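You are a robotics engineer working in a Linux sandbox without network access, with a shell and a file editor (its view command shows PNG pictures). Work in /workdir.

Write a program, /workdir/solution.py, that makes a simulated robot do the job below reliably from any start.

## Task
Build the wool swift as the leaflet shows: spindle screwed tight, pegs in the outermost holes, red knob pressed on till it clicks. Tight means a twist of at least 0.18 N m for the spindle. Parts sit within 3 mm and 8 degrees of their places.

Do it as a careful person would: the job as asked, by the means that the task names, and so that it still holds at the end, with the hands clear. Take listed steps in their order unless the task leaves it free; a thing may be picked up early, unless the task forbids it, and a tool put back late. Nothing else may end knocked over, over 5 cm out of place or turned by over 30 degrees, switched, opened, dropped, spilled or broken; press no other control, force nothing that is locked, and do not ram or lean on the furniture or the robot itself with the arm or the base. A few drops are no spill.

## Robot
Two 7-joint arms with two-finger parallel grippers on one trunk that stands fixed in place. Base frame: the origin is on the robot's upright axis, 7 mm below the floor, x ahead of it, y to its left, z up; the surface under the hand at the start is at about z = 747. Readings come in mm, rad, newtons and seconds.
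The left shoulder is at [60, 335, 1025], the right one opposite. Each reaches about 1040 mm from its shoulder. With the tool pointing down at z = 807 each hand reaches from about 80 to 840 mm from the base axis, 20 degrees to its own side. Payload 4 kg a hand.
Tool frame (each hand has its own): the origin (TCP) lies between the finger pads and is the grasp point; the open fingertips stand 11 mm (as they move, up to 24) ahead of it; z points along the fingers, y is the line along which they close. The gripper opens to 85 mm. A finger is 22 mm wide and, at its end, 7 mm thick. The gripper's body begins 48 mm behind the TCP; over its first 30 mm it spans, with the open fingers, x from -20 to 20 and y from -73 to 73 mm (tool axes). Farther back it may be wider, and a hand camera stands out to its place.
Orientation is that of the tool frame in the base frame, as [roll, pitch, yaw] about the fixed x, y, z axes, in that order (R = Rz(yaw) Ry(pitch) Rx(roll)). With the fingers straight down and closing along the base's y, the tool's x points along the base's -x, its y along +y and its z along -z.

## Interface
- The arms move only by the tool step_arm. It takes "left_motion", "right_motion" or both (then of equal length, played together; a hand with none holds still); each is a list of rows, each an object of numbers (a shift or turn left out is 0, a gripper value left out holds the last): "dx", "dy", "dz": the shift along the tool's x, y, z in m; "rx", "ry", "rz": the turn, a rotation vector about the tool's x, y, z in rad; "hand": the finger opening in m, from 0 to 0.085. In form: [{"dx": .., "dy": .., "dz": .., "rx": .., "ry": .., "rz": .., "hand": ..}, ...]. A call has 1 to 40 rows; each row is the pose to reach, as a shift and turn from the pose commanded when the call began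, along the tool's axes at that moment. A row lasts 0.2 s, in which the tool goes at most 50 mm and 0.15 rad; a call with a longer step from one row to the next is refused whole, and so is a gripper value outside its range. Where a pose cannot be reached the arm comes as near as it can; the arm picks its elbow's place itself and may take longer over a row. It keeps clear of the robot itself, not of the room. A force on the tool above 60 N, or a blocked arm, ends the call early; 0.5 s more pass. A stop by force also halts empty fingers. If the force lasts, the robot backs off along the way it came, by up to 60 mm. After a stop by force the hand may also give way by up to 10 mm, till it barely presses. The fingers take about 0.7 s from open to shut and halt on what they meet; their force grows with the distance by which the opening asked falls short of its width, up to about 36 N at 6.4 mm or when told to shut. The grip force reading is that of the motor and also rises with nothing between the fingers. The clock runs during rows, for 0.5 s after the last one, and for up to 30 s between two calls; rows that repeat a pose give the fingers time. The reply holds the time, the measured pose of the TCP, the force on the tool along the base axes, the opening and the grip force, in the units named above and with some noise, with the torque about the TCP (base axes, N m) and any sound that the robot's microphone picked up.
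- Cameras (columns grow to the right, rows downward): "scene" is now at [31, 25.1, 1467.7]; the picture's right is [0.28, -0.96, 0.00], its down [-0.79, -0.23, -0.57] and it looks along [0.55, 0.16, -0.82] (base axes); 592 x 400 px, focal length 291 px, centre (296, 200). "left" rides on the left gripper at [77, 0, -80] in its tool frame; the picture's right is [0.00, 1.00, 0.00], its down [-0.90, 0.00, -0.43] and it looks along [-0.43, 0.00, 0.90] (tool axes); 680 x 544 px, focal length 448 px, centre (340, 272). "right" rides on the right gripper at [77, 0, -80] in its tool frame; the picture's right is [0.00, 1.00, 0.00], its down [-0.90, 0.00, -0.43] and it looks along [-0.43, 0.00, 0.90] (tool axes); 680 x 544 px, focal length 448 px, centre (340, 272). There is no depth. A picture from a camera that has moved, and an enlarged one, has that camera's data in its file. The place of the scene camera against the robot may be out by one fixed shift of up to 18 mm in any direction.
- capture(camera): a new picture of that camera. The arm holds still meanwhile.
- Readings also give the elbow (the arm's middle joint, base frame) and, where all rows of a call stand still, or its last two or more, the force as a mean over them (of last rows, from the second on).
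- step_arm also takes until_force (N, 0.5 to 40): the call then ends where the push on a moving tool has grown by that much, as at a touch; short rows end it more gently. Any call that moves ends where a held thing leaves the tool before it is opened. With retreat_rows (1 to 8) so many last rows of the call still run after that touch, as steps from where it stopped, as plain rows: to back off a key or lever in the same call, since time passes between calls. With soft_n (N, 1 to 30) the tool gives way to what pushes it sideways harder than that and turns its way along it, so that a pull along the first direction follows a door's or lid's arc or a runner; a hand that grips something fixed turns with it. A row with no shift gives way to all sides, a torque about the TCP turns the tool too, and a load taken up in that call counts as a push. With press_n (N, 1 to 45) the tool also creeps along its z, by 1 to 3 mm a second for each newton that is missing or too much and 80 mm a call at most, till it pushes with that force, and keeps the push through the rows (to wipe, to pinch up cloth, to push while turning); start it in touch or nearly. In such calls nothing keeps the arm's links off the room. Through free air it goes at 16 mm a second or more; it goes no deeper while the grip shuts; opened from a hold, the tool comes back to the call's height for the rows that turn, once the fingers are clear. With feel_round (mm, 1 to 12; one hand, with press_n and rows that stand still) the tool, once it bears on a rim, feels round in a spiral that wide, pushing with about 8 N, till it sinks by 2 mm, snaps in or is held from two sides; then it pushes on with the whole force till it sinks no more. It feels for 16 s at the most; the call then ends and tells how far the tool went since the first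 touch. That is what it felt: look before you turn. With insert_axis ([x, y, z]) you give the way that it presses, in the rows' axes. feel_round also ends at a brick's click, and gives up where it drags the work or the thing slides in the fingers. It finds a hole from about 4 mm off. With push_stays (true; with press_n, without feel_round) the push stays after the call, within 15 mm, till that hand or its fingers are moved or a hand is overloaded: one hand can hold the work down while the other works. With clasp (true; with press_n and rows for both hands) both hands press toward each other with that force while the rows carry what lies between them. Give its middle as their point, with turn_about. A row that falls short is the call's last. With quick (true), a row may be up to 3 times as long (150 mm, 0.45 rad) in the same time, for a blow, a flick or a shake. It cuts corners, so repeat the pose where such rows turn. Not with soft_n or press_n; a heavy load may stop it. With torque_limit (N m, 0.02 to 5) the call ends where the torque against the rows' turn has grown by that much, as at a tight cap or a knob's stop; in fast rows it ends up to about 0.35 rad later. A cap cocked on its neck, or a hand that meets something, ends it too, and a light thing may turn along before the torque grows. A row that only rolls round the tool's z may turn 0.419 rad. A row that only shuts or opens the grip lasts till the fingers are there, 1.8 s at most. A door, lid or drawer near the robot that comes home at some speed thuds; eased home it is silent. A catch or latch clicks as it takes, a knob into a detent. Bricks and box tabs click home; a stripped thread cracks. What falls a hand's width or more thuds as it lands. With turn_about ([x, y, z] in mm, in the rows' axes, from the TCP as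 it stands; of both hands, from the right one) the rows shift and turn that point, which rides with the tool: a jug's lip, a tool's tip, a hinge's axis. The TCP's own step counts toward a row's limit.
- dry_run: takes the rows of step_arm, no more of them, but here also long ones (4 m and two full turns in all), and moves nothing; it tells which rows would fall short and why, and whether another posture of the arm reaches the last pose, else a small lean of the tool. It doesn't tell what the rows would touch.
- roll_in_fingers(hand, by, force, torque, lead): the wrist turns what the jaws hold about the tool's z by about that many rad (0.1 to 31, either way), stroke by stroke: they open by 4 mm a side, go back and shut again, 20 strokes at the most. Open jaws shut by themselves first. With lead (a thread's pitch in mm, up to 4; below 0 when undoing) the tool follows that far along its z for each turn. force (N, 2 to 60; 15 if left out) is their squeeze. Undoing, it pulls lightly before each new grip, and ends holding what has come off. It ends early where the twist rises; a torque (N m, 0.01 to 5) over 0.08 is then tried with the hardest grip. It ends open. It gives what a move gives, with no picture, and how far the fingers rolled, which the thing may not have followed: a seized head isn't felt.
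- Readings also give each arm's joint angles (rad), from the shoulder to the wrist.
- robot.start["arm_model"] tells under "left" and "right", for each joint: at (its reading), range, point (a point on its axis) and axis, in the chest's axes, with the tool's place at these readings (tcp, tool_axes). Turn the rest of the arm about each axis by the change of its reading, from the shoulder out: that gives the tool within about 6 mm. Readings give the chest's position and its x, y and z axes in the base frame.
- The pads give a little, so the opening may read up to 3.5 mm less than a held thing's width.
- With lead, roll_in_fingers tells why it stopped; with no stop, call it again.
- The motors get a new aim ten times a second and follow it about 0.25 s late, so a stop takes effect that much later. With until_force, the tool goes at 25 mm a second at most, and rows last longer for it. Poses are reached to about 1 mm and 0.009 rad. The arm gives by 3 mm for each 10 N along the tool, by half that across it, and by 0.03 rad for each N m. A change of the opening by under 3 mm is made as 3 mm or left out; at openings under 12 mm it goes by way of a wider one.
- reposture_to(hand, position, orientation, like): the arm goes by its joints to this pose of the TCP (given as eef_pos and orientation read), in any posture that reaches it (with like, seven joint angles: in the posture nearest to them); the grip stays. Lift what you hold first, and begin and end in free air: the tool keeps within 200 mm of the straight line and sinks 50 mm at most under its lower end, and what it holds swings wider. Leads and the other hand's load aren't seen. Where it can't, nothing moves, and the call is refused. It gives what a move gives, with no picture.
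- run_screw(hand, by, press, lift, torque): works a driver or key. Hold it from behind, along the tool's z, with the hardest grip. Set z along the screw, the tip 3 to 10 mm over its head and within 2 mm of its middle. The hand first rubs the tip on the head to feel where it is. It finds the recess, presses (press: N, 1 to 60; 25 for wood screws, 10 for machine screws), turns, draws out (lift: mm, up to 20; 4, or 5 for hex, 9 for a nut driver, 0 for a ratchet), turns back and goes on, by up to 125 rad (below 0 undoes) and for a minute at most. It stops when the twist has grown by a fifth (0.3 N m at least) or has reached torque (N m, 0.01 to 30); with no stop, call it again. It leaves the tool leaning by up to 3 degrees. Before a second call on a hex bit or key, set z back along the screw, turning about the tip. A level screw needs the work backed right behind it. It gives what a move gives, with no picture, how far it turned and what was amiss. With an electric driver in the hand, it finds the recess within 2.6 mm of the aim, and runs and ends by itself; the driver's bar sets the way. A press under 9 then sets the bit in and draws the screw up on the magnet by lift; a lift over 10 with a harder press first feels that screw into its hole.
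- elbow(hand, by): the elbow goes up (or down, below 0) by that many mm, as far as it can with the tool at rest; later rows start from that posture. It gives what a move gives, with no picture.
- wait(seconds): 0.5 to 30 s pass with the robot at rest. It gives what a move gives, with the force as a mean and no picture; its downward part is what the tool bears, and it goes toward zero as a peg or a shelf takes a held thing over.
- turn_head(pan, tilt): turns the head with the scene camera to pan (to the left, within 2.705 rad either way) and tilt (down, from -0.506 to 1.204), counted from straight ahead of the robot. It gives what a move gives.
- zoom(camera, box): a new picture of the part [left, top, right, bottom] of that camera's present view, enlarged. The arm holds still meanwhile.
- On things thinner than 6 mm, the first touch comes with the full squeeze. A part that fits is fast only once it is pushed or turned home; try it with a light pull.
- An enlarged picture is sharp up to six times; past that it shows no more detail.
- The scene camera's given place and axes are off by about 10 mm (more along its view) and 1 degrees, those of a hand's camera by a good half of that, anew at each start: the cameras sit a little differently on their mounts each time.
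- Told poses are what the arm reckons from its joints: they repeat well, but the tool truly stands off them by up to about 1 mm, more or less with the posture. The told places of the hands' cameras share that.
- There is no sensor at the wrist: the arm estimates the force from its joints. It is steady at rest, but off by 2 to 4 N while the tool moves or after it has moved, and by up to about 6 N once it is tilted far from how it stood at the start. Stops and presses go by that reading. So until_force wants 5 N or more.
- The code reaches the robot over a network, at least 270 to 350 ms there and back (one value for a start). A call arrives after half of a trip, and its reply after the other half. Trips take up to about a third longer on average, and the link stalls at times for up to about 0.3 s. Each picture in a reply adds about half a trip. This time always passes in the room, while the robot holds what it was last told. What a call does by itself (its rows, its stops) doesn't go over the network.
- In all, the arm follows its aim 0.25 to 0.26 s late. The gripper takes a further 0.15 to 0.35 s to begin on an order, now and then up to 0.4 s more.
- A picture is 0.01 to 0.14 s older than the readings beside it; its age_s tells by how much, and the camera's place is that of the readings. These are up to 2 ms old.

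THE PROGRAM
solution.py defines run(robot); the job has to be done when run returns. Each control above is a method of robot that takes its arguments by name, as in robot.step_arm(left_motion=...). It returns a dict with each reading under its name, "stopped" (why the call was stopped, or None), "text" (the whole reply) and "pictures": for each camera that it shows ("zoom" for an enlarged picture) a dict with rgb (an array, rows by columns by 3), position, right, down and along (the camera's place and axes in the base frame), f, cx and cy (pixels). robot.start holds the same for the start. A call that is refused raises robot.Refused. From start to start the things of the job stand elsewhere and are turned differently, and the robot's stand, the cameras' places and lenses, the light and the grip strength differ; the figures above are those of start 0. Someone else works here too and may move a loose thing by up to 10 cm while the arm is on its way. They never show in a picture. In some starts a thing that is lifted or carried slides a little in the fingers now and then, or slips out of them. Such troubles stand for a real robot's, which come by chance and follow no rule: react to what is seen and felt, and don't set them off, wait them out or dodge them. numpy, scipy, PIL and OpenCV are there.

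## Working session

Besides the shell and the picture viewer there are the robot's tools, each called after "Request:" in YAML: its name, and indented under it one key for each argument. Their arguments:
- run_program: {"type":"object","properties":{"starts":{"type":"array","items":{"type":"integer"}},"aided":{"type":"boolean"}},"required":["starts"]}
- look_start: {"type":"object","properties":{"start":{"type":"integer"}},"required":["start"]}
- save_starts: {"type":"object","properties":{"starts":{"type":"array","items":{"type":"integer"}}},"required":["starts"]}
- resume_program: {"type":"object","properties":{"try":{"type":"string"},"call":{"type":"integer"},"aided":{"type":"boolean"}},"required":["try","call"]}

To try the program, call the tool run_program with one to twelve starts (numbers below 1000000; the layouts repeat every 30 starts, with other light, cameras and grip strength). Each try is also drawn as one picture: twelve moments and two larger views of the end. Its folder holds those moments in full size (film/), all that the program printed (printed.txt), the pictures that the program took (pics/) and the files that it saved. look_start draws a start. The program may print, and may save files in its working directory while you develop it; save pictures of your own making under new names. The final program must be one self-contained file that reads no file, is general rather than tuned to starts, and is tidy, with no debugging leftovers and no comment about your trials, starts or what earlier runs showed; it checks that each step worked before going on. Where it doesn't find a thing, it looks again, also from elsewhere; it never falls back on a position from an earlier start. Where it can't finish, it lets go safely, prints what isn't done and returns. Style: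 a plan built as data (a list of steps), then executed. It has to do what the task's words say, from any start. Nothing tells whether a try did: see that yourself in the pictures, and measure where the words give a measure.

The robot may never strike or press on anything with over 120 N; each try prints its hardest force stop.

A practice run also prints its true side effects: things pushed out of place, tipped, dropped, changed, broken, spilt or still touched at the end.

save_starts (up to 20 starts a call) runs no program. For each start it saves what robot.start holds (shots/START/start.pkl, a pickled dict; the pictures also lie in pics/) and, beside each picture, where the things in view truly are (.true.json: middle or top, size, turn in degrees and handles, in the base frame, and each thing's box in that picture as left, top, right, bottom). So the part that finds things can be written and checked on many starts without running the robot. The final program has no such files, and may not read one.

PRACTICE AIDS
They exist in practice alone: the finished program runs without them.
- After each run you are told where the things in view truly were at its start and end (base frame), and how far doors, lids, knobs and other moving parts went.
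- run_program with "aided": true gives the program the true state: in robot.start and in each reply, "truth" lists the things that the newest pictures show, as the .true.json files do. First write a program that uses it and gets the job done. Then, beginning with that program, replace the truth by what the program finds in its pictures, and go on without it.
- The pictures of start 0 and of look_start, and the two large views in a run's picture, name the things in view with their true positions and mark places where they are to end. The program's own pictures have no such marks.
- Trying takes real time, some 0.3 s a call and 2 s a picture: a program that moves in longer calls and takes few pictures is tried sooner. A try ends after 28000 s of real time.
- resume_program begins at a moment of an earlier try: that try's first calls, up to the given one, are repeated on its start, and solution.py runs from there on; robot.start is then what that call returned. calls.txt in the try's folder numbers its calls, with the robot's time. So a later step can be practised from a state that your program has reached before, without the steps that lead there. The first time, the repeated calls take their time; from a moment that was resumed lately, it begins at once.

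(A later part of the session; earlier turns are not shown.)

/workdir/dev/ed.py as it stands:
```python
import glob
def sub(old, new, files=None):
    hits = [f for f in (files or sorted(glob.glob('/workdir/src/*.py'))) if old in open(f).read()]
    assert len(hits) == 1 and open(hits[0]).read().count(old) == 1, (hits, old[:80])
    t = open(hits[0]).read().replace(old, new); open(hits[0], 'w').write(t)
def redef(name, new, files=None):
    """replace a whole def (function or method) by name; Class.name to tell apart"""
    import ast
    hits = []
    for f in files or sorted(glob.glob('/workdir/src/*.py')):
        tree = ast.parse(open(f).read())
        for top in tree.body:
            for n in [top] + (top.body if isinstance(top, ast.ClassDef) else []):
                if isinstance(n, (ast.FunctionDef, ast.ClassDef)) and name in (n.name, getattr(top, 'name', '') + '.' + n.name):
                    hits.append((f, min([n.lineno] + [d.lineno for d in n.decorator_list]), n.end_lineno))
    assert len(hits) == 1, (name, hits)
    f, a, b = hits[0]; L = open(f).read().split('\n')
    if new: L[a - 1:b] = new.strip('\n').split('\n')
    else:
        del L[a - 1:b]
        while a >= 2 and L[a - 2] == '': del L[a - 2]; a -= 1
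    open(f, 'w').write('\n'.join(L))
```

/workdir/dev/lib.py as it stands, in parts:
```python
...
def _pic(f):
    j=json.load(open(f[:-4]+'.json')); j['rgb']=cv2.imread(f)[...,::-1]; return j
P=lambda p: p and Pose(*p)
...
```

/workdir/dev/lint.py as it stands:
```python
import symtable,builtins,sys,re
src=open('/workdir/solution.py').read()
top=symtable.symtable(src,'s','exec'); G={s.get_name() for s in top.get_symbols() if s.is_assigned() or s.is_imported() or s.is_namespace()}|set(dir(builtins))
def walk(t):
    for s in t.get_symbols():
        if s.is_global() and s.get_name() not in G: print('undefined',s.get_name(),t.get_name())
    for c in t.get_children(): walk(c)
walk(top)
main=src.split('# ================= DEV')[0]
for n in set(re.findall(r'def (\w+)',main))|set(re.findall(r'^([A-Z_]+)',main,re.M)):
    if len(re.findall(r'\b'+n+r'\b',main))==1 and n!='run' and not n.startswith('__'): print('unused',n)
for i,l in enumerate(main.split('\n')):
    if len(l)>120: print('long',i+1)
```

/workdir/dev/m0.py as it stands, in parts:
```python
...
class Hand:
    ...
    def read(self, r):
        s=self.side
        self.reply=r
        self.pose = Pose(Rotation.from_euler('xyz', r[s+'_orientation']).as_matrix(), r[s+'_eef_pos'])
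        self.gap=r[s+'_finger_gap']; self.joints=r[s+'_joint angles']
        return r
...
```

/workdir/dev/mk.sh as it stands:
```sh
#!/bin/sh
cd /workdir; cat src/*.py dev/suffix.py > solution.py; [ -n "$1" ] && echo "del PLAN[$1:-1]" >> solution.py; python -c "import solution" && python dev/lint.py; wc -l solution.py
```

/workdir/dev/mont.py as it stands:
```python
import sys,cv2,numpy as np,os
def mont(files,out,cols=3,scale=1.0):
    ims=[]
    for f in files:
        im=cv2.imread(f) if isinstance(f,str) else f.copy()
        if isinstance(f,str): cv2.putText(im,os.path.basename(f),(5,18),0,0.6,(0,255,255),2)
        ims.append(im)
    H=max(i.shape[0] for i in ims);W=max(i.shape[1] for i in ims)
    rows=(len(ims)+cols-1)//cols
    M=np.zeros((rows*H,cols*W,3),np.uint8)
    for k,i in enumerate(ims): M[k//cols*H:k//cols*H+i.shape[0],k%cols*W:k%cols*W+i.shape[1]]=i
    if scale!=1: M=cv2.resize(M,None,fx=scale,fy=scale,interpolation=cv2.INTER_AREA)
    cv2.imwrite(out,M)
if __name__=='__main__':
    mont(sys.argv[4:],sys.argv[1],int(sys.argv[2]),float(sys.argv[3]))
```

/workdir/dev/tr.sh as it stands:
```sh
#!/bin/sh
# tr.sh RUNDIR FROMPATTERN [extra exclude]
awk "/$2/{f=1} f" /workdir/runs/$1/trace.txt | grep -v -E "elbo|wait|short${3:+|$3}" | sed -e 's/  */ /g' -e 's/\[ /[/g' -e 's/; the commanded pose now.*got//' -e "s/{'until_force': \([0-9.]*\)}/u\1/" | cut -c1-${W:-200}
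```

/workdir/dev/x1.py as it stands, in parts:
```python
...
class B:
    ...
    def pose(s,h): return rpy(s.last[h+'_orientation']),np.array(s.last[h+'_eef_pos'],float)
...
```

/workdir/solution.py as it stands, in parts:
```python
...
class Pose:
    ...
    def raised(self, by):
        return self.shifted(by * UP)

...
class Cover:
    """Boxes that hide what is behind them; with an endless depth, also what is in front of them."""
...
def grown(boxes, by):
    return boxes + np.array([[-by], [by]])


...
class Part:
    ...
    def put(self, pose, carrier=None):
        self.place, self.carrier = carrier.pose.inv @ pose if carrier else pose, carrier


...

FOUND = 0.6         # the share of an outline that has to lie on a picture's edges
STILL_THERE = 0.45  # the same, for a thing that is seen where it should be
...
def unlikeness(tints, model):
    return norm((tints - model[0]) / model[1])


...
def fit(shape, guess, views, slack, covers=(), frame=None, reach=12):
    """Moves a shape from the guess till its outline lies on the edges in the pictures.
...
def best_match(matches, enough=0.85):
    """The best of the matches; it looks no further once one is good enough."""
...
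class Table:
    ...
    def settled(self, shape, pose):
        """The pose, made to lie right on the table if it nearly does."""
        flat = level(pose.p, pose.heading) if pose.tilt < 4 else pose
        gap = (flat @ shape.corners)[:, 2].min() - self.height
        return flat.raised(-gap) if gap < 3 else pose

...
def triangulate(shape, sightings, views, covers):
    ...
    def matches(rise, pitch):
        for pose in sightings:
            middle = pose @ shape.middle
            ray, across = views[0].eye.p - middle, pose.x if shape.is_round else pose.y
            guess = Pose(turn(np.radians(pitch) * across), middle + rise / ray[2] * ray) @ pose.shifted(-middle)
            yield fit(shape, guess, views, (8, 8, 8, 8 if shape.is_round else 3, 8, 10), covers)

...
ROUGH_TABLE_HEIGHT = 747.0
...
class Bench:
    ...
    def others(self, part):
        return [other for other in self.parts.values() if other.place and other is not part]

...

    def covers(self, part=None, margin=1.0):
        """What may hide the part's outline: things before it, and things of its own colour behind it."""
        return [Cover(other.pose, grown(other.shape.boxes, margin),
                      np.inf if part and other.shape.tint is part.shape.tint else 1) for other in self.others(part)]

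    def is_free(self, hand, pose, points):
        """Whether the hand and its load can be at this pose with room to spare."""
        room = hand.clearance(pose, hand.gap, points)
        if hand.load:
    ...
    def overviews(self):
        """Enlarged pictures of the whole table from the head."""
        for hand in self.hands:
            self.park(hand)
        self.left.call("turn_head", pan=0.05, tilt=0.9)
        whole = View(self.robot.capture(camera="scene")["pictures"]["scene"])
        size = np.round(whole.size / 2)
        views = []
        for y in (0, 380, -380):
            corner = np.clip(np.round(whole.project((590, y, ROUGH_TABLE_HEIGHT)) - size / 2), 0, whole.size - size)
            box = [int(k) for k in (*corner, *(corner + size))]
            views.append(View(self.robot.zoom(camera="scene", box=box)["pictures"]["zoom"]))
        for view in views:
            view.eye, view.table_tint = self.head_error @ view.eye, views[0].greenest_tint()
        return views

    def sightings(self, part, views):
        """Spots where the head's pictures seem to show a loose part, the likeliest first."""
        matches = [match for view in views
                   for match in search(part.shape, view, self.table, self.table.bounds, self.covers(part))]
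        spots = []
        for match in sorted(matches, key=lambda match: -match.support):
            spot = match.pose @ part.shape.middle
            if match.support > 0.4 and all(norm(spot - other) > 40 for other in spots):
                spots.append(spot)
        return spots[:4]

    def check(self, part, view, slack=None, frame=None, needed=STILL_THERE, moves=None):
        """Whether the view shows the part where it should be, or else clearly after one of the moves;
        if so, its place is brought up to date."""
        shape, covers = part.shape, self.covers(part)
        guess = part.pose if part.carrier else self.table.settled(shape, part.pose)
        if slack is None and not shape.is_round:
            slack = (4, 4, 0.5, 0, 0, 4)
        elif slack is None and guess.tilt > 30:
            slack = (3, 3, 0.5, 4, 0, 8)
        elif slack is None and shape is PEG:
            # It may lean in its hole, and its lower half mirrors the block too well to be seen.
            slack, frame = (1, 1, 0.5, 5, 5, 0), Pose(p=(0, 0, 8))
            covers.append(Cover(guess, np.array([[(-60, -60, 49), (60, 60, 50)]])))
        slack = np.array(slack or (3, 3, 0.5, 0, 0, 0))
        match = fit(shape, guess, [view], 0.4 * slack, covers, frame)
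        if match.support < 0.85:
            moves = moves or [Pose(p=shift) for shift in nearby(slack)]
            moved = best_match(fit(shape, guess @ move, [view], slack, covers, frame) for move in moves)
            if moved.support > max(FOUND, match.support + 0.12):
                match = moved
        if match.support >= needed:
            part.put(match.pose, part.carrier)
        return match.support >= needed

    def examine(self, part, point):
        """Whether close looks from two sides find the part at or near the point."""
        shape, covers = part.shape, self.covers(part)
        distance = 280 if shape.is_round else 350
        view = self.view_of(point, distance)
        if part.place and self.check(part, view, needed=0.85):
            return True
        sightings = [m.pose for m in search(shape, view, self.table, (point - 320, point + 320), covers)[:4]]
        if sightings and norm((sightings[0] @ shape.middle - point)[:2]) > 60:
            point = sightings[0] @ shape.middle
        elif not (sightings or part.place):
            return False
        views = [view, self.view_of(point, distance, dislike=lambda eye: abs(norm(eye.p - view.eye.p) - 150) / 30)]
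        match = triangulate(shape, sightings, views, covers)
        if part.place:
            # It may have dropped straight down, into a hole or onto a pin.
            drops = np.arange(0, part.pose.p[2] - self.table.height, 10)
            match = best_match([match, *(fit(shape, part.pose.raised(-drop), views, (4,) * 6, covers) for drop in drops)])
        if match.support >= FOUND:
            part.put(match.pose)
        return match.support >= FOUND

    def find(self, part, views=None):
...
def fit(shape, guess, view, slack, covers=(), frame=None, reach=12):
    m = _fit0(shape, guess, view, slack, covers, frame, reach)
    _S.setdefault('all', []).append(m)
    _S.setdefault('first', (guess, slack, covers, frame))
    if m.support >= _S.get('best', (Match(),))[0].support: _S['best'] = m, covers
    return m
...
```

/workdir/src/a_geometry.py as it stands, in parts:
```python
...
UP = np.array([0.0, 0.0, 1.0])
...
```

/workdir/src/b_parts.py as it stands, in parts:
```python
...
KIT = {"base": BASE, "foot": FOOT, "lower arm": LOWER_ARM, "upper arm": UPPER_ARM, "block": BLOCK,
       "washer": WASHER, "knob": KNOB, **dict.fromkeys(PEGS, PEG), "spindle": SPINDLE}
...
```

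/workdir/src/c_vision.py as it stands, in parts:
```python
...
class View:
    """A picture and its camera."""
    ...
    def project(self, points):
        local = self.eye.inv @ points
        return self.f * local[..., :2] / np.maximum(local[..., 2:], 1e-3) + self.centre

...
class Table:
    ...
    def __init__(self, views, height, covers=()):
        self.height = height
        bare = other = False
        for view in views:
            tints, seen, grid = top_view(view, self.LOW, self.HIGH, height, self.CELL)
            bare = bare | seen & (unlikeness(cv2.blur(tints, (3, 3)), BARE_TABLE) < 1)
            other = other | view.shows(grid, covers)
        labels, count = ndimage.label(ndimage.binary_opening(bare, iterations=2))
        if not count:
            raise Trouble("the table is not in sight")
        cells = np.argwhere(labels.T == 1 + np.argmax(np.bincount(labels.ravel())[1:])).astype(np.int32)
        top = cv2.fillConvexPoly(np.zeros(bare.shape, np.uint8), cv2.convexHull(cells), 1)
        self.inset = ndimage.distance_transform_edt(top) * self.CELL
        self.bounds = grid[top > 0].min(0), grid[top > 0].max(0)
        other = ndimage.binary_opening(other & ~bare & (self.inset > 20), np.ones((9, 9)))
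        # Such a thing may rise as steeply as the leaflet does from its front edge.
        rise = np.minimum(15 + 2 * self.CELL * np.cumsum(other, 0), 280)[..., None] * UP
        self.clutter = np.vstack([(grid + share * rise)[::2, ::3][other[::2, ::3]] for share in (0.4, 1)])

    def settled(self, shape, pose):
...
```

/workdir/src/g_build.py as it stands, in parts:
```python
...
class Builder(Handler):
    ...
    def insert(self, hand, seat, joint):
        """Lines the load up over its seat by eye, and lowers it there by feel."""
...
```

```bash
cd /workdir && ls runs | tail -8; ls runs/023*; W=190 dev/tr.sh $(basename $(ls -d runs/023*)) "STEP lay" | head -80
```

```text
021_start13
021_start2
021_start5
021_start8
022_start13
022_start2
022_start8
023_start13
calls.txt
checks.pkl
film
film.png
fit_079_base.jpg
fit_133_base.jpg
fit_133_foot.jpg
fit_149_spindle.jpg
fit_164_spindle.jpg
fit_176_spindle.jpg
fit_180_spindle.jpg
fit_194_spindle.jpg
fit_208_spindle.jpg
fit_220_spindle.jpg
joints.txt
pics
printed.txt
solution.py
state2.pkl
state_trouble.pkl
trace.txt
62 120 STEP lay the base where there is room cpu 16
62 120 site [440. 105. 739.1] h45.0 t0.0 table 739.1 [7, 7] [-2.1 -13.7 -2.4]
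62 120 pick base
67 138 see base ok 1.00 [481.1 123.3 738.4] h77.7 t0.0 d [-1.2 1. 0.2] [0.4 0.6 -0.2] ERR [-0.9 0.3 -0.6]
70 146 step l [488.4, 157.5, 763.0] F [-0.9, 1.5, 1.9] g 52.4 u8 
71 148 step l [488.4, 157.2, 763.7] F [-1.3, 2.3, 3.0] g 30.1 
72 150 step l [488.1, 157.0, 793.4] F [0.0, 1.4, -1.5] g 0.0 ['stopped in row 5 (left hand): the held thing left the tool; the commanded pose is now the measured one']
72 150 TROUBLE the left hand was stopped: stopped in row 5 (left hand): the held thing left the tool; the commanded pose is now the measured one
79 162 see base FAIL 0.56 [482.7 132.3 767.5] h77.4 t0.2 d [2.2 9.4 -0.1] [0. -0. 0.1] ERR [1.7 8.3 28.5]
81 165 examine base [480.4 122.9 759.1] True [481.2 122.4 738.5] h77.4 t4.5 ERR [-0.5 -1.5 -0.5] yaw 78 tilt 0
84 170 see spindle ok 1.00 [499.5 -150.1 756.3] h121.5 t87.5 d [0.3 0.3 -1.4] [0.2 -0.4 -0.3] ERR [0.4 -0.9 0.2]
84 170 examine spindle [537. -126.9 759.1] True [499.5 -150.1 756.3] h121.5 t87.5 ERR [0.4 -0.9 0.2] yaw 121 tilt 90
87 179 see block ok 1.00 [556.6 -332.6 739.1] h-63.4 t0.0 d [0.1 -0. 0. ] [0. 0. 0.] ERR [-0.4 -1.6 -2.9]
87 179 examine block [556.5 -332.6 759.1] True [556.6 -332.6 739.1] h-63.4 t0.0 ERR [-0.4 -1.6 -2.9] yaw -63 tilt 0
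92 189 see foot ok 1.00 [708.9 252.7 739. ] h168.0 t0.0 d [-0.7 -0.5 -0.3] [-1.2 0.3 -0. ] ERR [-0.1 -1.3 0. ]
92 189 examine foot [709.5 252.9 759.1] True [708.9 252.7 739. ] h168.0 t0.0 ERR [-0.1 -1.3 0. ] yaw -12 tilt 0
94 192 see upper arm ok 1.00 [575.8 358.9 739.1] h4.6 t0.0 d [0.1 0.5 -0. ] [1.4 0.4 0.2] ERR [0.8 -1.1 0.1]
94 192 examine upper arm [575.7 358.6 759.1] True [575.8 358.9 739.1] h4.6 t0.0 ERR [0.8 -1.1 0.1] yaw 4 tilt 180
96 195 see lower arm ok 0.97 [600.7 437.7 740.8] h176.2 t5.2 d [1.2 0.5 1.8] [-0. 0. 0.1] ERR [0.8 -1.6 1.8]
96 195 examine lower arm [599.5 437.9 759.1] True [600.7 437.7 740.8] h176.2 t5.2 ERR [0.8 -1.6 1.8] yaw 176 tilt 0
99 203 see block ok 1.00 [556.5 -332.3 739.1] h-63.4 t0.0 d [-0.1 0.2 -0. ] [0. 0. -0.] ERR [-0.5 -1.3 -2.9]
99 203 see washer ok 1.00 [574.4 -356.8 759.1] h-63.4 t0.0 d [-0. 0.2 0. ] [0. 0. 0.] ERR [-0.6 -0.8 -0.4]
99 203 see knob ok 1.00 [634.4 -326.8 759.1] h-63.4 t0.0 d [-0.1 0.1 -0. ] [0. 0. 0.] ERR [-0.6 -0.8 0.1]
99 203 see peg 1 ok 0.90 [474.2 -335.6 745.1] h-63.4 t0.8 d [-0. 0. 0.] [0. -0. 0.] ERR [0.1 -1.9 0.1]
99 203 see peg 2 ok 0.91 [518.9 -313.2 745.1] h-63.4 t0.7 d [0. -0. 0.] [-0.1 -0.1 0. ] ERR [0.1 -1.6 0.1]
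99 203 see peg 3 ok 0.94 [563.7 -290.8 745.1] h-63.4 t0.4 d [0. 0. 0.] [-0. -0. 0.] ERR [-0.5 -1.4 0.1]
99 203 see peg 4 ok 0.92 [608.4 -268.4 745.1] h-63.4 t0.9 d [0. 0. 0.] [0. -0. 0.] ERR [-1.5 -2.2 0.1]
99 203 site [440. 105. 739.1] h45.0 t0.0 table 739.1 [7, 7] [-2.1 -13.7 -2.4]
99 203 pick base
103 214 see base ok 0.88 [481.5 123.1 740.2] h77.7 t4.5 d [0.3 0.7 1.7] [-0. -0. 0.3] ERR [-0.2 -0.7 1.2]
109 225 step r [472.1, 88.7, 765.5] F [1.7, 0.2, 0.8] g 52.0 u8 
111 229 step r [472.7, 89.2, 766.3] F [1.6, -0.2, 1.1] g 30.1 
112 231 picked right [470.7 89.8 796.2] h77.7 t4.5 twist 16/27
115 234 see base HELD ok 0.96 [439.5 104.4 769.7] h45.3 t3.7 d [0.1 0. 4.3] [0. -3.1 0.1] ERR [-1.1 -1.2 -0.3]
117 240 step r [414.0, 79.8, 767.1] F [1.9, 0.7, 3.9] g 30.1 u6 
120 244 see base ok 0.98 [440. 105. 739.] h44.9 t0.0 d [0.2 -0.7 -0.1] [-0.2 -0.2 0.1] ERR [-1. -1. 0.]
120 244 STEP cross the foot over the base cpu 27
120 244 pick foot
124 254 see foot ok 1.00 [709.2 253. 739. ] h168.0 t0.0 d [0.3 0.3 -0. ] [0. 0. 0.] ERR [0.2 -1. 0. ]
127 262 step l [655.0, 264.6, 764.9] F [0.3, 2.6, 1.0] g 52.4 u8 
128 264 step l [655.1, 264.6, 765.3] F [-0.2, 2.5, 0.7] g 30.1 
129 266 picked left [655.7 264.9 795.3] h-11.8 t0.3 twist -13/-5
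129 266 insert foot
130 271 step l [407.7, 73.3, 817.1] F [-1.9, 2.3, -0.8] g 30.1 ['heard: thud']
131 271 see foot HELD ok 0.93 [446.3 33.7 791.1] h134.8 t0.2 d [0.3 -0.2 0.4] [-0. -0.1 -0.2] ERR [0.4 -0.3 0.1]
131 271 see base ok 0.83 [440.2 105.6 739. ] h44.6 t0.0 d [0.2 0.5 -0. ] [0. 0. -0.3] ERR [-0.8 -0.4 0. ]
133 274 see foot HELD FAIL 0.24 [445. 99.6 770.1] h134.8 t0.1 d [7.7 0. 0.9] [0. 0.1 -0. ] ERR [5. -6.4 -0.9]
133 274 see base FAIL 0.22 [444.9 110.9 738.1] h44.6 t0.0 d [4.7 5.4 -0.9] [0. 0. 0.] ERR [3.9 4.9 -0.9]
138 287 step l [402.0, 144.9, 765.3] F [-1.4, 2.5, 1.4] g 30.1 u7.0 ["stopped in row 18 (left hand): touch"]
139 289 step l [401.9, 144.9, 765.3] F [-1.2, 2.6, 0.5] g 30.1 u7.0 ["stopped in row 3 (left hand): touch"]
139 289 inserted [401.9 144.9 765.3] h-45.9 t0.2 [0.4 0.3]
146 306 see base ok 0.99 [438.6 105.4 738.9] h44.7 t0.0 d [-1.6 -0.2 -0.1] [0. 0. 0.1] ERR [-2.4 -0.6 -0.1]
146 306 see foot ok 0.95 [438.7 105.4 738.9] h134.6 t0.1 d [0.1 0. -0. ] [0. 0.1 0. ] ERR [-1.3 -0.6 -0.1]
146 306 MEASURE foot [0.1 -0. ]
146 306 STEP screw the spindle in tight cpu 31
146 306 pick spindle
149 312 see spindle FAIL 0.00 [497. -146.3 760.9] h121.5 t87.5 d [-2.5 3.8 4.6] [0. 0. 0.] 
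149 312 TROUBLE the spindle is not where it was
153 318 see block ok 1.00 [555.5 -333.8 739.1] h-63.3 t0.0 d [-1. -1.5 0. ] [0. 0. 0.1] ERR [-0.5 -1.8 -2.9]
153 318 examine block [556.5 -332.3 759.1] True [555.5 -333.8 739.1] h-63.3 t0.0 ERR [-0.5 -1.8 -2.9] yaw -63 tilt 0
158 329 see upper arm ok 1.00 [575.3 358.5 739.1] h4.4 t0.0 d [-0.5 -0.4 0. ] [0. 0. -0.2] ERR [0.3 -1.5 0.1]
158 329 examine upper arm [575.8 358.9 759.1] True [575.3 358.5 739.1] h4.4 t0.0 ERR [0.3 -1.5 0.1] yaw 4 tilt 180
160 332 see lower arm ok 0.97 [600.6 437.8 740.8] h176.2 t5.2 d [-0.1 0.1 0. ] [-0. 0. 0.] ERR [0.7 -1.5 1.8]
160 332 examine lower arm [600.8 438.4 759.1] True [600.6 437.8 740.8] h176.2 t5.2 ERR [0.7 -1.5 1.8] yaw 176 tilt 0
164 341 see spindle FAIL 0.00 [497. -146.3 760.9] h121.5 t87.5 d [-2.5 3.8 4.6] [0. 0. 0.] 
167 346 examine spindle [537.4 -126.9 759.1] False ERR [516.4 403.1 740.2] yaw -173 tilt 90
170 354 turn r [420.4, -499.8, 1036.6] F [1.7, 1.0, 0.9] g 85.1 {'pan': 0.05, 'tilt': 0.9} 
176 362 see spindle FAIL 0.00 [497. -146.3 760.9] h121.5 t87.5 d [-2.5 3.8 4.6] [0. 0. 0.] 
178 366 examine spindle [775.5 372.9 757.6] False 
180 372 see spindle FAIL 0.00 [497. -146.3 760.9] h121.5 t87.5 d [-2.5 3.8 4.6] [0. 0. 0.] 
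184 383 examine spindle [351. 331.8 757.8] True [397.4 350.5 733.9] h-77.1 t68.8 
187 390 see base ok 1.00 [440.5 104. 739.1] h44.8 t0.0 d [1.8 -1.4 0.1] [0. 0. 0.1] ERR [-0.5 -2. 0.1]
187 390 examine base [438.6 105.4 759.1] True [440.5 104. 739.1] h44.8 t0.0 ERR [-0.5 -2. 0.1] yaw 45 tilt 0
191 396 see block ok 1.00 [555.3 -333.9 739.1] h-63.3 t0.0 d [-0.2 -0. -0. ] [0. 0. 0.] ERR [-0.7 -1.9 -2.9]
191 396 see washer ok 1.00 [573.6 -357.9 759.1] h-63.3 t0.0 d [0.3 0.3 0. ] [0. 0. 0.] ERR [-0.4 -0.9 -0.4]
191 396 see knob ok 1.00 [633.5 -327.8 759.1] h-63.3 t0.0 d [0.2 0.3 0. ] [0. 0. 0.] ERR [-0.5 -0.8 0.1]
191 396 see peg 1 ok 0.87 [473. -337.3 745.1] h-63.3 t1.0 d [-0. -0. 0.] [-0.2 0.2 -0. ] ERR [-0.9 -1.3 0.1]
191 396 see peg 2 ok 0.86 [517.6 -314.8 745.1] h-63.3 t1.1 d [-0.1 0. 0. ] [0. 0.7 -0. ] ERR [0.4 -2.2 0.1]
191 396 see peg 3 ok 0.95 [562.4 -292.3 745.1] h-63.3 t0.4 d [-0. 0. 0.] [0. 0.2 -0. ] ERR [-0.6 -1.9 0.1]
191 396 see peg 4 ok 0.88 [607.1 -269.8 745.1] h-63.3 t0.7 d [-0. -0. -0.] [-0.1 0.2 -0. ] ERR [-1.6 -2.6 0.1]
```

View /workdir/runs/023_start13/film.png

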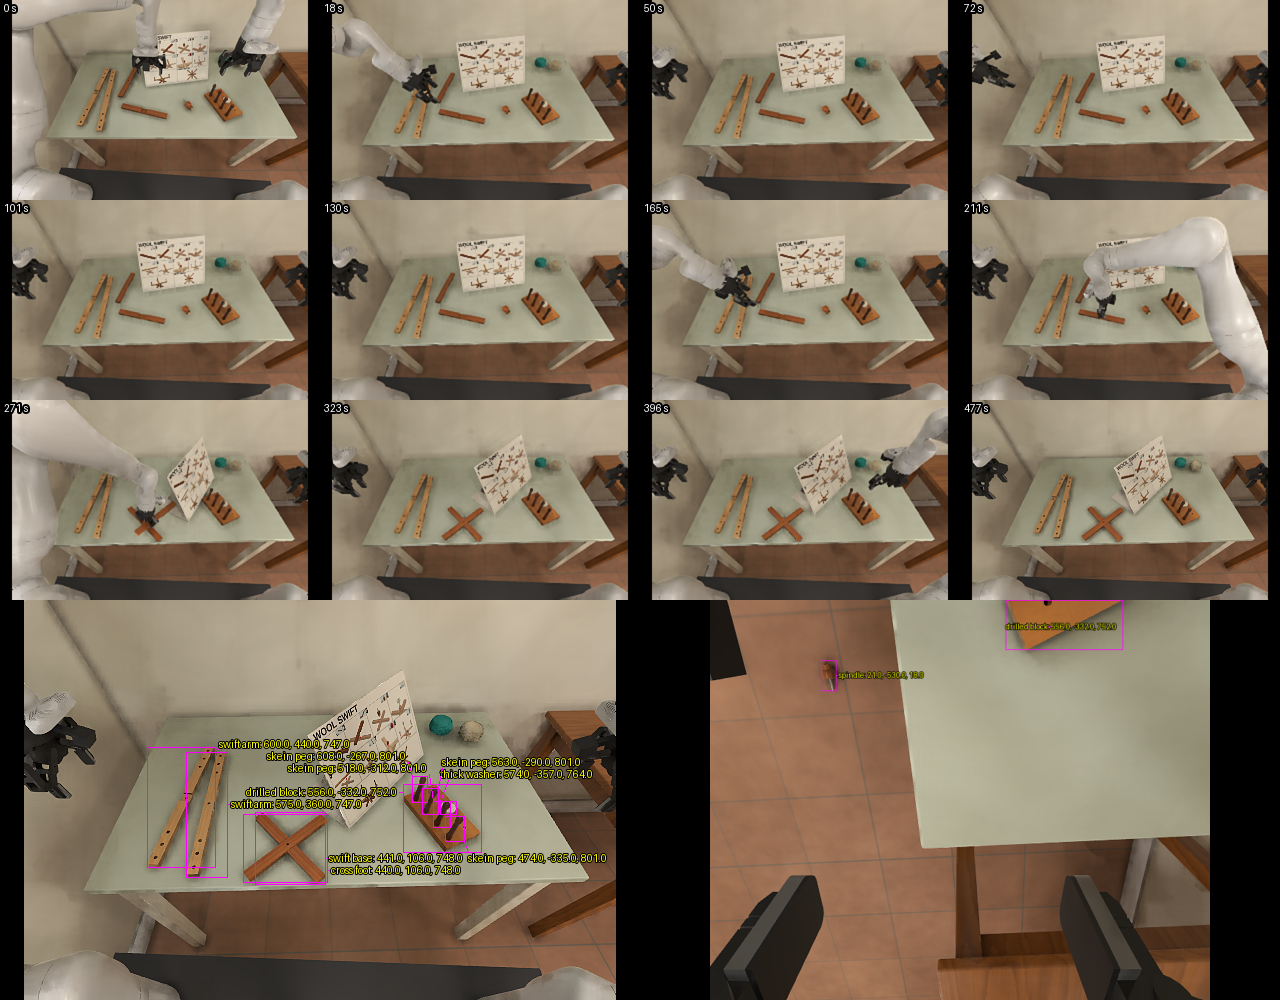

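```bash
cd /workdir/runs/023_start13 && awk '$1>=99 && $1<=131' joints.txt; ls pics/*.png | awk -F/ '{printf "%s ", $2}'; cat printed.txt | head -20
```

```text
100 step_arm r 35 50 -23 74 25 59 14 | 471 90 837 | 323 -150 1300
101 elbow r 39 48 -17 74 19 57 17 | 471 90 837 | 309 -139 1305
102 step_arm r 39 49 -17 74 19 58 18 | 472 88 834 | 310 -138 1304
104 step_arm r 39 49 -17 75 20 57 17 | 472 89 834 | 309 -137 1304
105 step_arm r 39 49 -17 75 20 57 17 | 472 89 834 | 309 -138 1304
106 step_arm r 39 49 -17 74 20 57 17 | 472 90 834 | 309 -137 1303
107 step_arm r 39 49 -17 74 20 57 17 | 472 90 834 | 309 -137 1303
108 step_arm r 39 49 -17 74 20 57 17 | 473 89 834 | 310 -138 1303
109 step_arm r 39 54 -15 77 21 49 16 | 472 89 766 | 326 -118 1272
110 step_arm r 39 54 -15 77 21 49 16 | 472 89 766 | 326 -118 1272
111 step_arm r 39 54 -15 77 21 50 16 | 473 89 766 | 326 -118 1272
112 step_arm r 39 52 -16 76 21 53 16 | 471 90 796 | 318 -126 1287
113 step_arm r 43 47 -10 84 10 50 -11 | 415 80 799 | 290 -123 1311
114 elbow r 43 47 -10 84 10 50 -11 | 415 80 799 | 290 -123 1311
116 step_arm r 43 46 -10 89 10 43 -12 | 414 80 792 | 283 -128 1319
117 step_arm r 43 48 -9 89 11 40 -13 | 414 80 767 | 292 -118 1305
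118 step_arm r 44 48 -9 90 11 39 -13 | 414 80 766 | 291 -118 1305
119 step_arm r 43 41 -11 87 9 49 -12 | 414 80 841 | 268 -146 1341
121 step_arm r -34 14 -10 93 2 73 113 | 419 -500 1035 | 139 -390 1434
122 step_arm r -33 14 -10 92 3 74 112 | 420 -500 1037 | 140 -389 1434
123 step_arm l 12 50 12 69 -11 62 13 | 654 263 833 | 379 267 1292
125 step_arm l 12 50 12 69 -11 62 13 | 654 263 834 | 378 267 1293
126 step_arm l 12 50 13 69 -11 62 12 | 655 264 833 | 379 265 1292
127 step_arm l 12 56 12 71 -12 54 13 | 655 265 765 | 402 263 1260
128 step_arm l 12 56 12 71 -11 54 13 | 655 265 765 | 402 263 1261
129 step_arm l 12 53 12 70 -11 58 13 | 656 265 795 | 392 265 1275
130 step_arm l 38 34 3 107 -2 39 11 | 408 73 817 | 249 188 1373
000_left.png 000_right.png 000_scene.png 002_left.png 004_right.png 010_scene.png 011_zoom.png 012_zoom.png 013_zoom.png 016_left.png 018_left.png 023_right.png 027_right.png 031_right.png 033_right.png 039_left.png 042_left.png 045_left.png 049_left.png 052_left.png 054_left.png 058_right.png 061_right.png 063_right.png 068_scene.png 069_zoom.png 070_zoom.png 071_zoom.png 074_right.png 078_right.png 085_left.png 099_left.png 102_left.png 105_left.png 109_right.png 115_left.png 117_left.png 119_left.png 123_right.png 128_right.png 141_right.png 147_right.png 152_left.png 160_left.png 162_left.png 177_right.png 180_right.png 184_right.png 190_left.png 192_left.png 197_right.png 200_right.png 204_scene.png 205_zoom.png 206_zoom.png 207_zoom.png 209_left.png 211_left.png 213_left.png 218_right.png 221_right.png 226_right.png 229_right.png 233_right.png 237_left.png 240_left.png 242_left.png 244_left.png 250_right.png 253_right.png 257_right.png lay the base where there is room: the left hand was stopped: stopped in row 5 (left hand): the held thing left the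 tool; the commanded pose is now the measured one
screw the spindle in tight: the spindle is not where it was
screw the spindle in tight: the spindle is not where it was
screw the spindle in tight: the spindle is not where it was
Not done: screw the spindle in tight; put the washer on; put the lower arm on; cross the upper arm over it; press the knob on till it clicks; push peg 1 into an outermost hole; push peg 2 into an outermost hole; push peg 3 into an outermost hole; push peg 4 into an outermost hole; stand clear
```

```bash
cd /workdir && cat > tmp/cl.py <<'E'
exec(open('/workdir/dev/lib.py').read())
import sys
ims=[]
for d in sys.argv[1:]:
    s=pickle.load(open(f'runs/{d}/state2.pkl','rb'))
    fs=sorted(glob.glob(f'runs/{d}/pics/*_zoom.png'))[3:6]
    j=_pic(fs[0]); v=View(j); v.eye=P(s['head'])@v.eye
    im=j['rgb'][...,::-1].copy()
    c=s['table']['clutter']
    print(len(c), c.min(0), c.max(0), im.shape)
    for q in v.project(c): cv2.circle(im,tuple(np.round(q).astype(int)),1,(255,0,255),-1)
    # top view
    t=np.zeros((im.shape[0],600,3),np.uint8)+60
    f=lambda p:(int(300-p[1]/2.5),int(500-p[0]/2.5))
    for p in c: cv2.circle(t,f(p),1,(255,int(p[2]-740)%256,255),-1)
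    for n,(pl,car) in s['parts'].items():
        if not car:
            for p in P(pl)@KIT[n].skin: cv2.circle(t,f(p),1,(0,160,255),-1)
    ims.append(np.hstack([im,t]))
cv2.imwrite('tmp/m.png',np.vstack(ims))
E
python tmp/cl.py 023_start13; cat shots/13/pics/000_scene.true.json | head -c 1500; ls shots/13/pics
```

```text
2274 [ 690.   -590.    749.08] [1070.    205.   1019.08] (400, 592, 3)
{"time_s": 0.0, "things": [{"name": "swift base", "centre": [482.0, 123.0, 748.0], "size": [270.0, 30.0, 18.0], "yaw": 78.0, "tilt": 0, "foot_top_z": [739.0, 757.0], "box": [218, 206, 311, 239]}, {"name": "cross foot", "centre": [709.0, 254.0, 748.0], "size": [270.0, 30.0, 18.0], "yaw": -12.0, "tilt": 0, "foot_top_z": [739.0, 757.0], "box": [212, 134, 250, 196]}, {"name": "thick washer", "centre": [575.0, -356.0, 764.0], "size": [42.0, 42.0, 9.0], "yaw": -153.0, "tilt": 0, "foot_top_z": [759.0, 768.0], "box": [422, 194, 438, 207]}, {"name": "swift arm", "centre": [600.0, 440.0, 747.0], "size": [460.0, 30.0, 16.0], "yaw": 176.0, "tilt": 0, "foot_top_z": [739.0, 755.0], "box": [129, 135, 197, 253]}, {"name": "swift arm", "centre": [575.0, 360.0, 747.0], "size": [460.0, 30.0, 16.0], "yaw": 4.0, "tilt": 180, "foot_top_z": [739.0, 755.0], "box": [168, 140, 209, 264]}, {"name": "skein peg", "centre": [474.0, -333.0, 801.0], "size": [18.0, 18.0, 112.0], "yaw": -153.0, "tilt": 0, "foot_top_z": [745.0, 857.0], "box": [425, 208, 445, 233]}, {"name": "skein peg", "centre": [519.0, -311.0, 801.0], "size": [18.0, 18.0, 112.0], "yaw": -153.0, "tilt": 0, "foot_top_z": [745.0, 857.0], "box": [414, 194, 432, 219]}, {"name": "skein peg", "centre": [564.0, -289.0, 801.0], "size": [18.0, 18.0, 112.0], "yaw": -153.0, "tilt": 0, "foot_top_z": [745.0, 857.0], "box": [404, 180, 420, 206]}, {"name": "skein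 peg", "centre": [609.0, -266.0, 801.0], "size": [18.0, 18.0, 112.0], "yaw": -153.0, "tilt": 0, 000_left.json
000_left.png
000_left.true.json
000_right.json
000_right.png
000_right.true.json
000_scene.json
000_scene.png
000_scene.true.json
```

View /workdir/tmp/m.png

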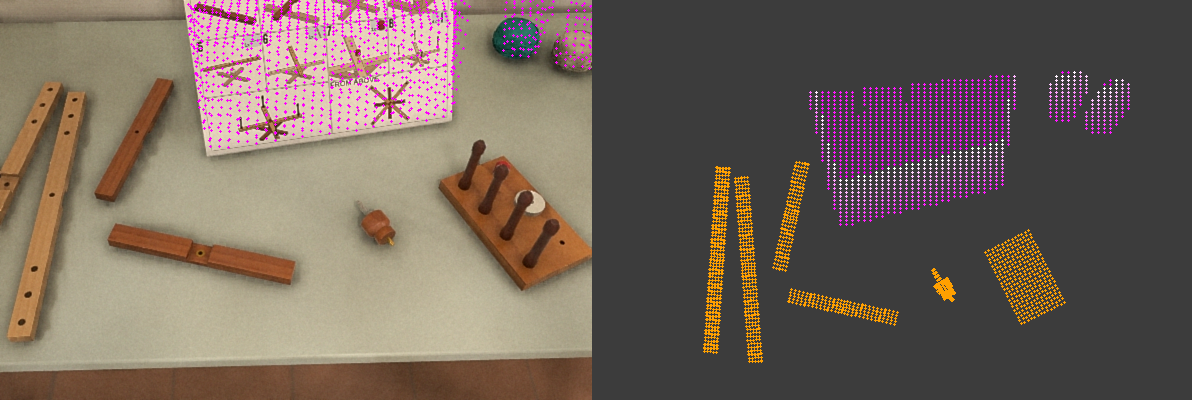

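```bash
cd /workdir && python dev/mont.py tmp/m2.png 2 1.0 runs/023_start13/pics/152_left.png runs/023_start13/pics/160_left.png
```

```text
(no output)
```

View /workdir/tmp/m2.png

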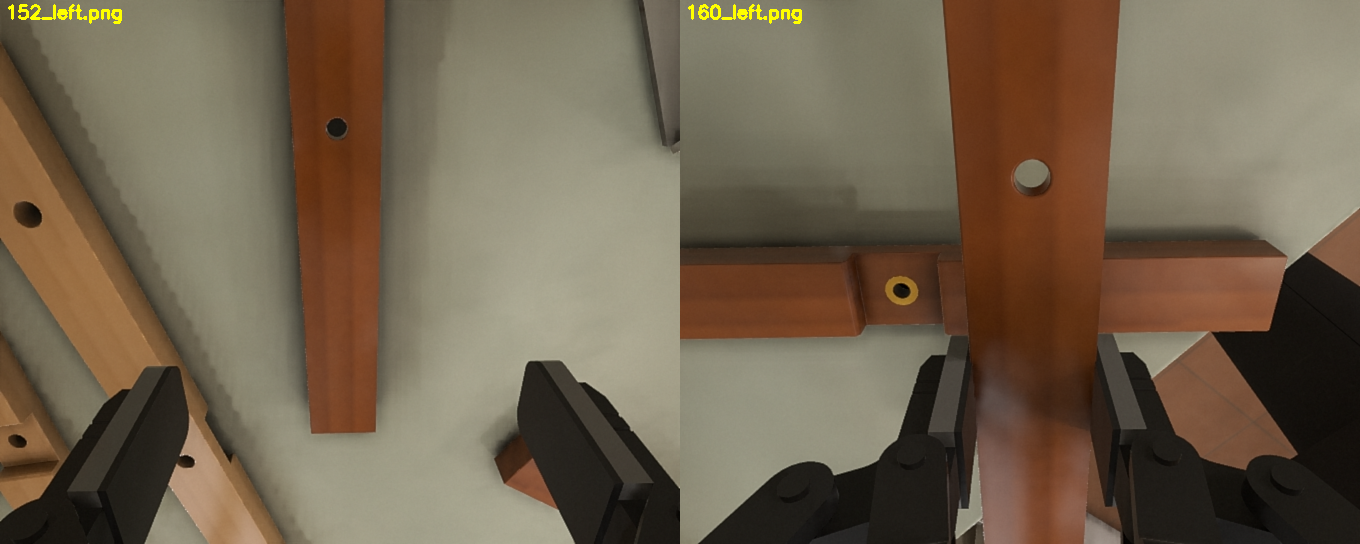

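```bash
cd /workdir && cat > tmp/e.py <<'E'
import sys; sys.path.insert(0,'/workdir/dev')
from ed import *
sub('''        # Such a thing may rise as steeply as the leaflet does from its front edge.
        rise = np.minimum(15 + 2 * self.CELL * np.cumsum(other, 0), 280)[..., None] * UP
        self.clutter = np.vstack([(grid + share * rise)[::2, ::3][other[::2, ::3]] for share in (0.4, 1)])
''','''        # Such a thing may rise as steeply as the leaflet does from its front edge, right up to its sides.
        rise = ndimage.maximum_filter(20 + 2.2 * self.CELL * np.cumsum(other, 0), (3, 25))
        rise, heights = rise * ndimage.maximum_filter(other, (3, 7)), np.arange(10, 300, 20)
        solid = rise[::3, ::3, None] > heights
        self.clutter = (grid[::3, ::3, None] + heights[:, None] * UP)[solid & ~ndimage.binary_erosion(solid)]
''')
E
python tmp/e.py; python - <<'E'
import json
print({t['name'] for k in range(30) for t in json.load(open(f'/workdir/shots/{k}/pics/000_scene.true.json'))['things']})
E
ls runs/022_start8; grep -E "examine" runs/022_start8/trace.txt | cut -c1-170; ls dev tmp/*.py; ls runs | tr '\n' ' '
```

```text
{'wool ball', 'thick washer', 'drilled block', 'swift arm', 'red knob', 'leaflet', 'skein peg', 'swift base', 'spindle', 'cross foot'}
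calls.txt
checks.pkl
film
film.png
fit_077_base.jpg
joints.txt
pics
printed.txt
solution.py
state2.pkl
trace.txt
27 49  examine base [ 486.4 -117.2  761.3] True [ 486.1 -108.5  744.8] h7.3 t6.6 ERR [1.3 0.5 1.7] yaw 7 tilt 0
31 57  examine foot [442.6  79.9 761.1] True [437.8  86.9 742.3] h42.5 t3.8 ERR [ 0.2  0.4 -0.7] yaw 42 tilt 0
39 76  examine lower arm [633.9 264.4 761.4] True [628.1 272.2 743.3] h5.5 t0.9 ERR [0.1 0.1 0.3] yaw 6 tilt 0
43 86  examine upper arm [557.5 372.2 759.4] True [548.6 377.5 743. ] h171.5 t0.2 ERR [ 0.6 -0.5  0. ] yaw -8 tilt 180
49 99  examine block [ 509.8 -363.9  763.2] True [ 514.1 -357.8  742.8] h98.5 t0.1 ERR [ 0.  -0.8 -3.2] yaw -82 tilt 0
65 125  examine spindle [735.7 341.  761.7] False  
71 142  examine spindle [825.1 284.2 761.8] True [808.  287.6 737.8] h98.5 t66.7 ERR [575.4 456.7  -6.5] yaw 130 tilt 90
tmp/cl.py
tmp/e.py
tmp/t.py

dev:
ed.py
lib.py
lint.py
m0.py
mk.sh
mont.py
suffix.py
tr.sh
truth.py
x0.py
x1.py
003_start6 004_start0 005_start7 006_start23 007_start23 008_start23 009_start23 010_start23 011_start23 012_start23 013_start23 014_start23 015_start1 015_start12 015_start13 015_start16 015_start19 015_start2 015_start26 015_start29 015_start5 015_start8 017_start0 017_start23 018_start23 019_start2 019_start23 020_start2 020_start23 021_start13 021_start2 021_start5 021_start8 022_start13 022_start2 022_start8 023_start13 
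```

```bash
cd /workdir && python - <<'E'
import json
for k in range(0,30,3):
    T=json.load(open(f'/workdir/shots/{k}/pics/000_scene.true.json'))['things']
    print(k,[(t['centre'],t['size'],t['yaw'],t['tilt']) for t in T if t['name']=='leaflet'])
print([[int(c) for c in t['centre'][:2]] for k in range(30) for t in json.load(open(f'/workdir/shots/{k}/pics/000_scene.true.json'))['things'] if t['name']=='spindle'])
E
python dev/mont.py tmp/m.png 3 1.0 $(ls runs/022_start8/pics/*zoom.png | sed -n 4,6p)
```

```text
0 [([837.0, 26.0, 880.0], [420.0, 193.0, 265.0], -87.0, 0)]
3 []
6 [([816.0, -58.0, 878.0], [420.0, 193.0, 265.0], -87.0, 0)]
9 []
12 [([728.0, 50.0, 882.0], [420.0, 193.0, 265.0], -91.0, 0)]
15 []
18 [([818.0, -99.0, 873.0], [420.0, 193.0, 265.0], -97.0, 0)]
21 []
24 []
27 []
[[591, 14], [740, -361], [617, -467], [584, -285], [629, -495], [426, -365], [456, -11], [297, -357], [273, -163], [690, -107], [641, -46], [454, -393], [355, -13], [537, -126], [454, -134], [622, -474], [653, -366], [665, -277], [584, -514], [740, -100], [456, -177], [377, -249], [701, -109], [404, -193], [372, -139], [506, -152], [553, -50], [490, -356], [420, -171], [448, -429]]
```

View /workdir/tmp/m.png

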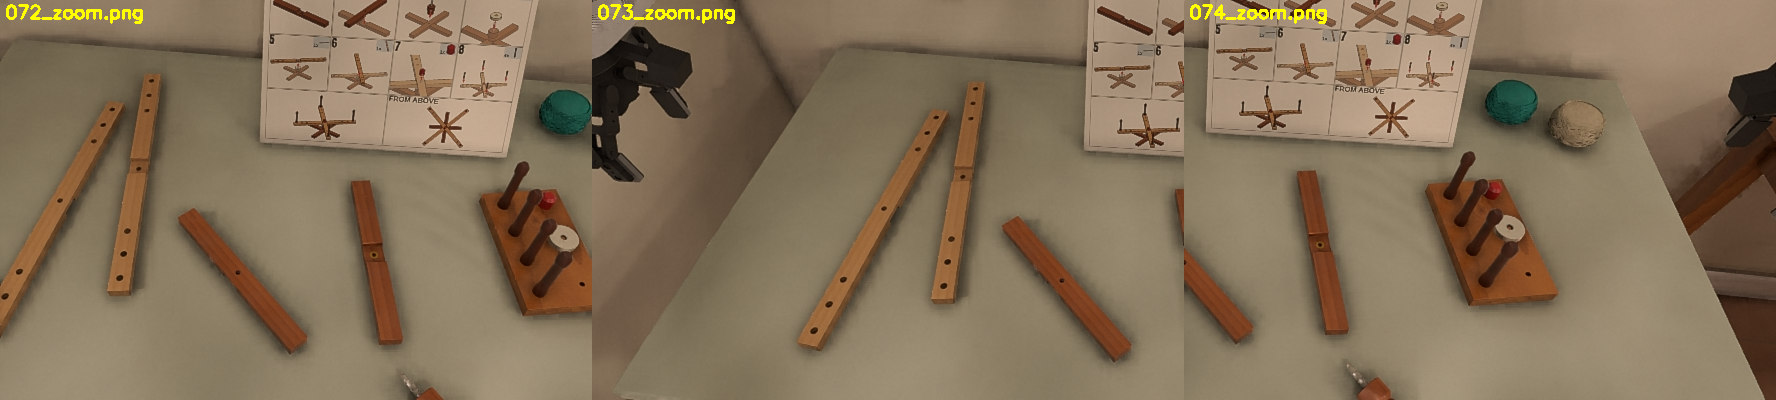

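```bash
cd /workdir && cat > tmp/e.py <<'E'
import sys; sys.path.insert(0,'/workdir/dev')
from ed import *
sub('''        for y in (0, 380, -380):
            corner = np.clip(np.round(whole.project((590, y, ROUGH_TABLE_HEIGHT)) - size / 2), 0, whole.size - size)
''','''        for x, y in ((590, 0), (590, 380), (590, -380), (370, 270), (370, -270)):
            corner = np.clip(np.round(whole.project((x, y, ROUGH_TABLE_HEIGHT)) - size / 2), 0, whole.size - size)
''')
redef('covers','''
    def covers(self, part=None, margin=1.0):
        """What may hide the part's outline: things before it, and things of much the same colour behind it."""
        def depth(other):
            return np.inf if part and unlikeness(other.shape.tint[0], part.shape.tint) < 1.5 else 1

        return [Cover(other.pose, grown(other.shape.boxes, margin), depth(other)) for other in self.others(part)]
''')
sub("self.table.bounds, self.covers(part))]","self.table.bounds, self.covers(part, 4))]")
sub('''        shape, covers = part.shape, self.covers(part)
        distance''','''        shape, covers = part.shape, self.covers(part, 2.5)
        distance''')
sub('''            drops = np.arange(0, part.pose.p[2] - self.table.height, 10)
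            match = best_match([match, *(fit(shape, part.pose.raised(-drop), views, (4,) * 6, covers) for drop in drops)])
        if match.support >= FOUND:
            part.put(match.pose)
        return match.support >= FOUND
''','''            fallen = [part.pose.raised(-drop) for drop in np.arange(0, part.pose.p[2] - self.table.height, 10)]
            match = best_match([match, *(fit(shape, pose, views, (4,) * 6, covers) for pose in fallen)])
        if match.support >= FOUND:
            part.put(match.pose)
        return match.support >= FOUND
''')
sub("FOUND = 0.6         #","FOUND = 0.7         #")
sub("if moved.support > max(FOUND, match.support + 0.12):","if moved.support > max(STILL_THERE, match.support) + 0.13:")
sub("(8, 8, 8, 8 if shape.is_round else 3, 8, 10)","(8, 8, 8, 8 if shape.is_round else 1, 8, 10)")
sub("if pose.tilt < 4 else pose","if pose.tilt < 8 else pose")
E
python tmp/e.py; dev/mk.sh; echo "ATTEMPTS = 3" >> solution.py
```

```text
1526 solution.py
```

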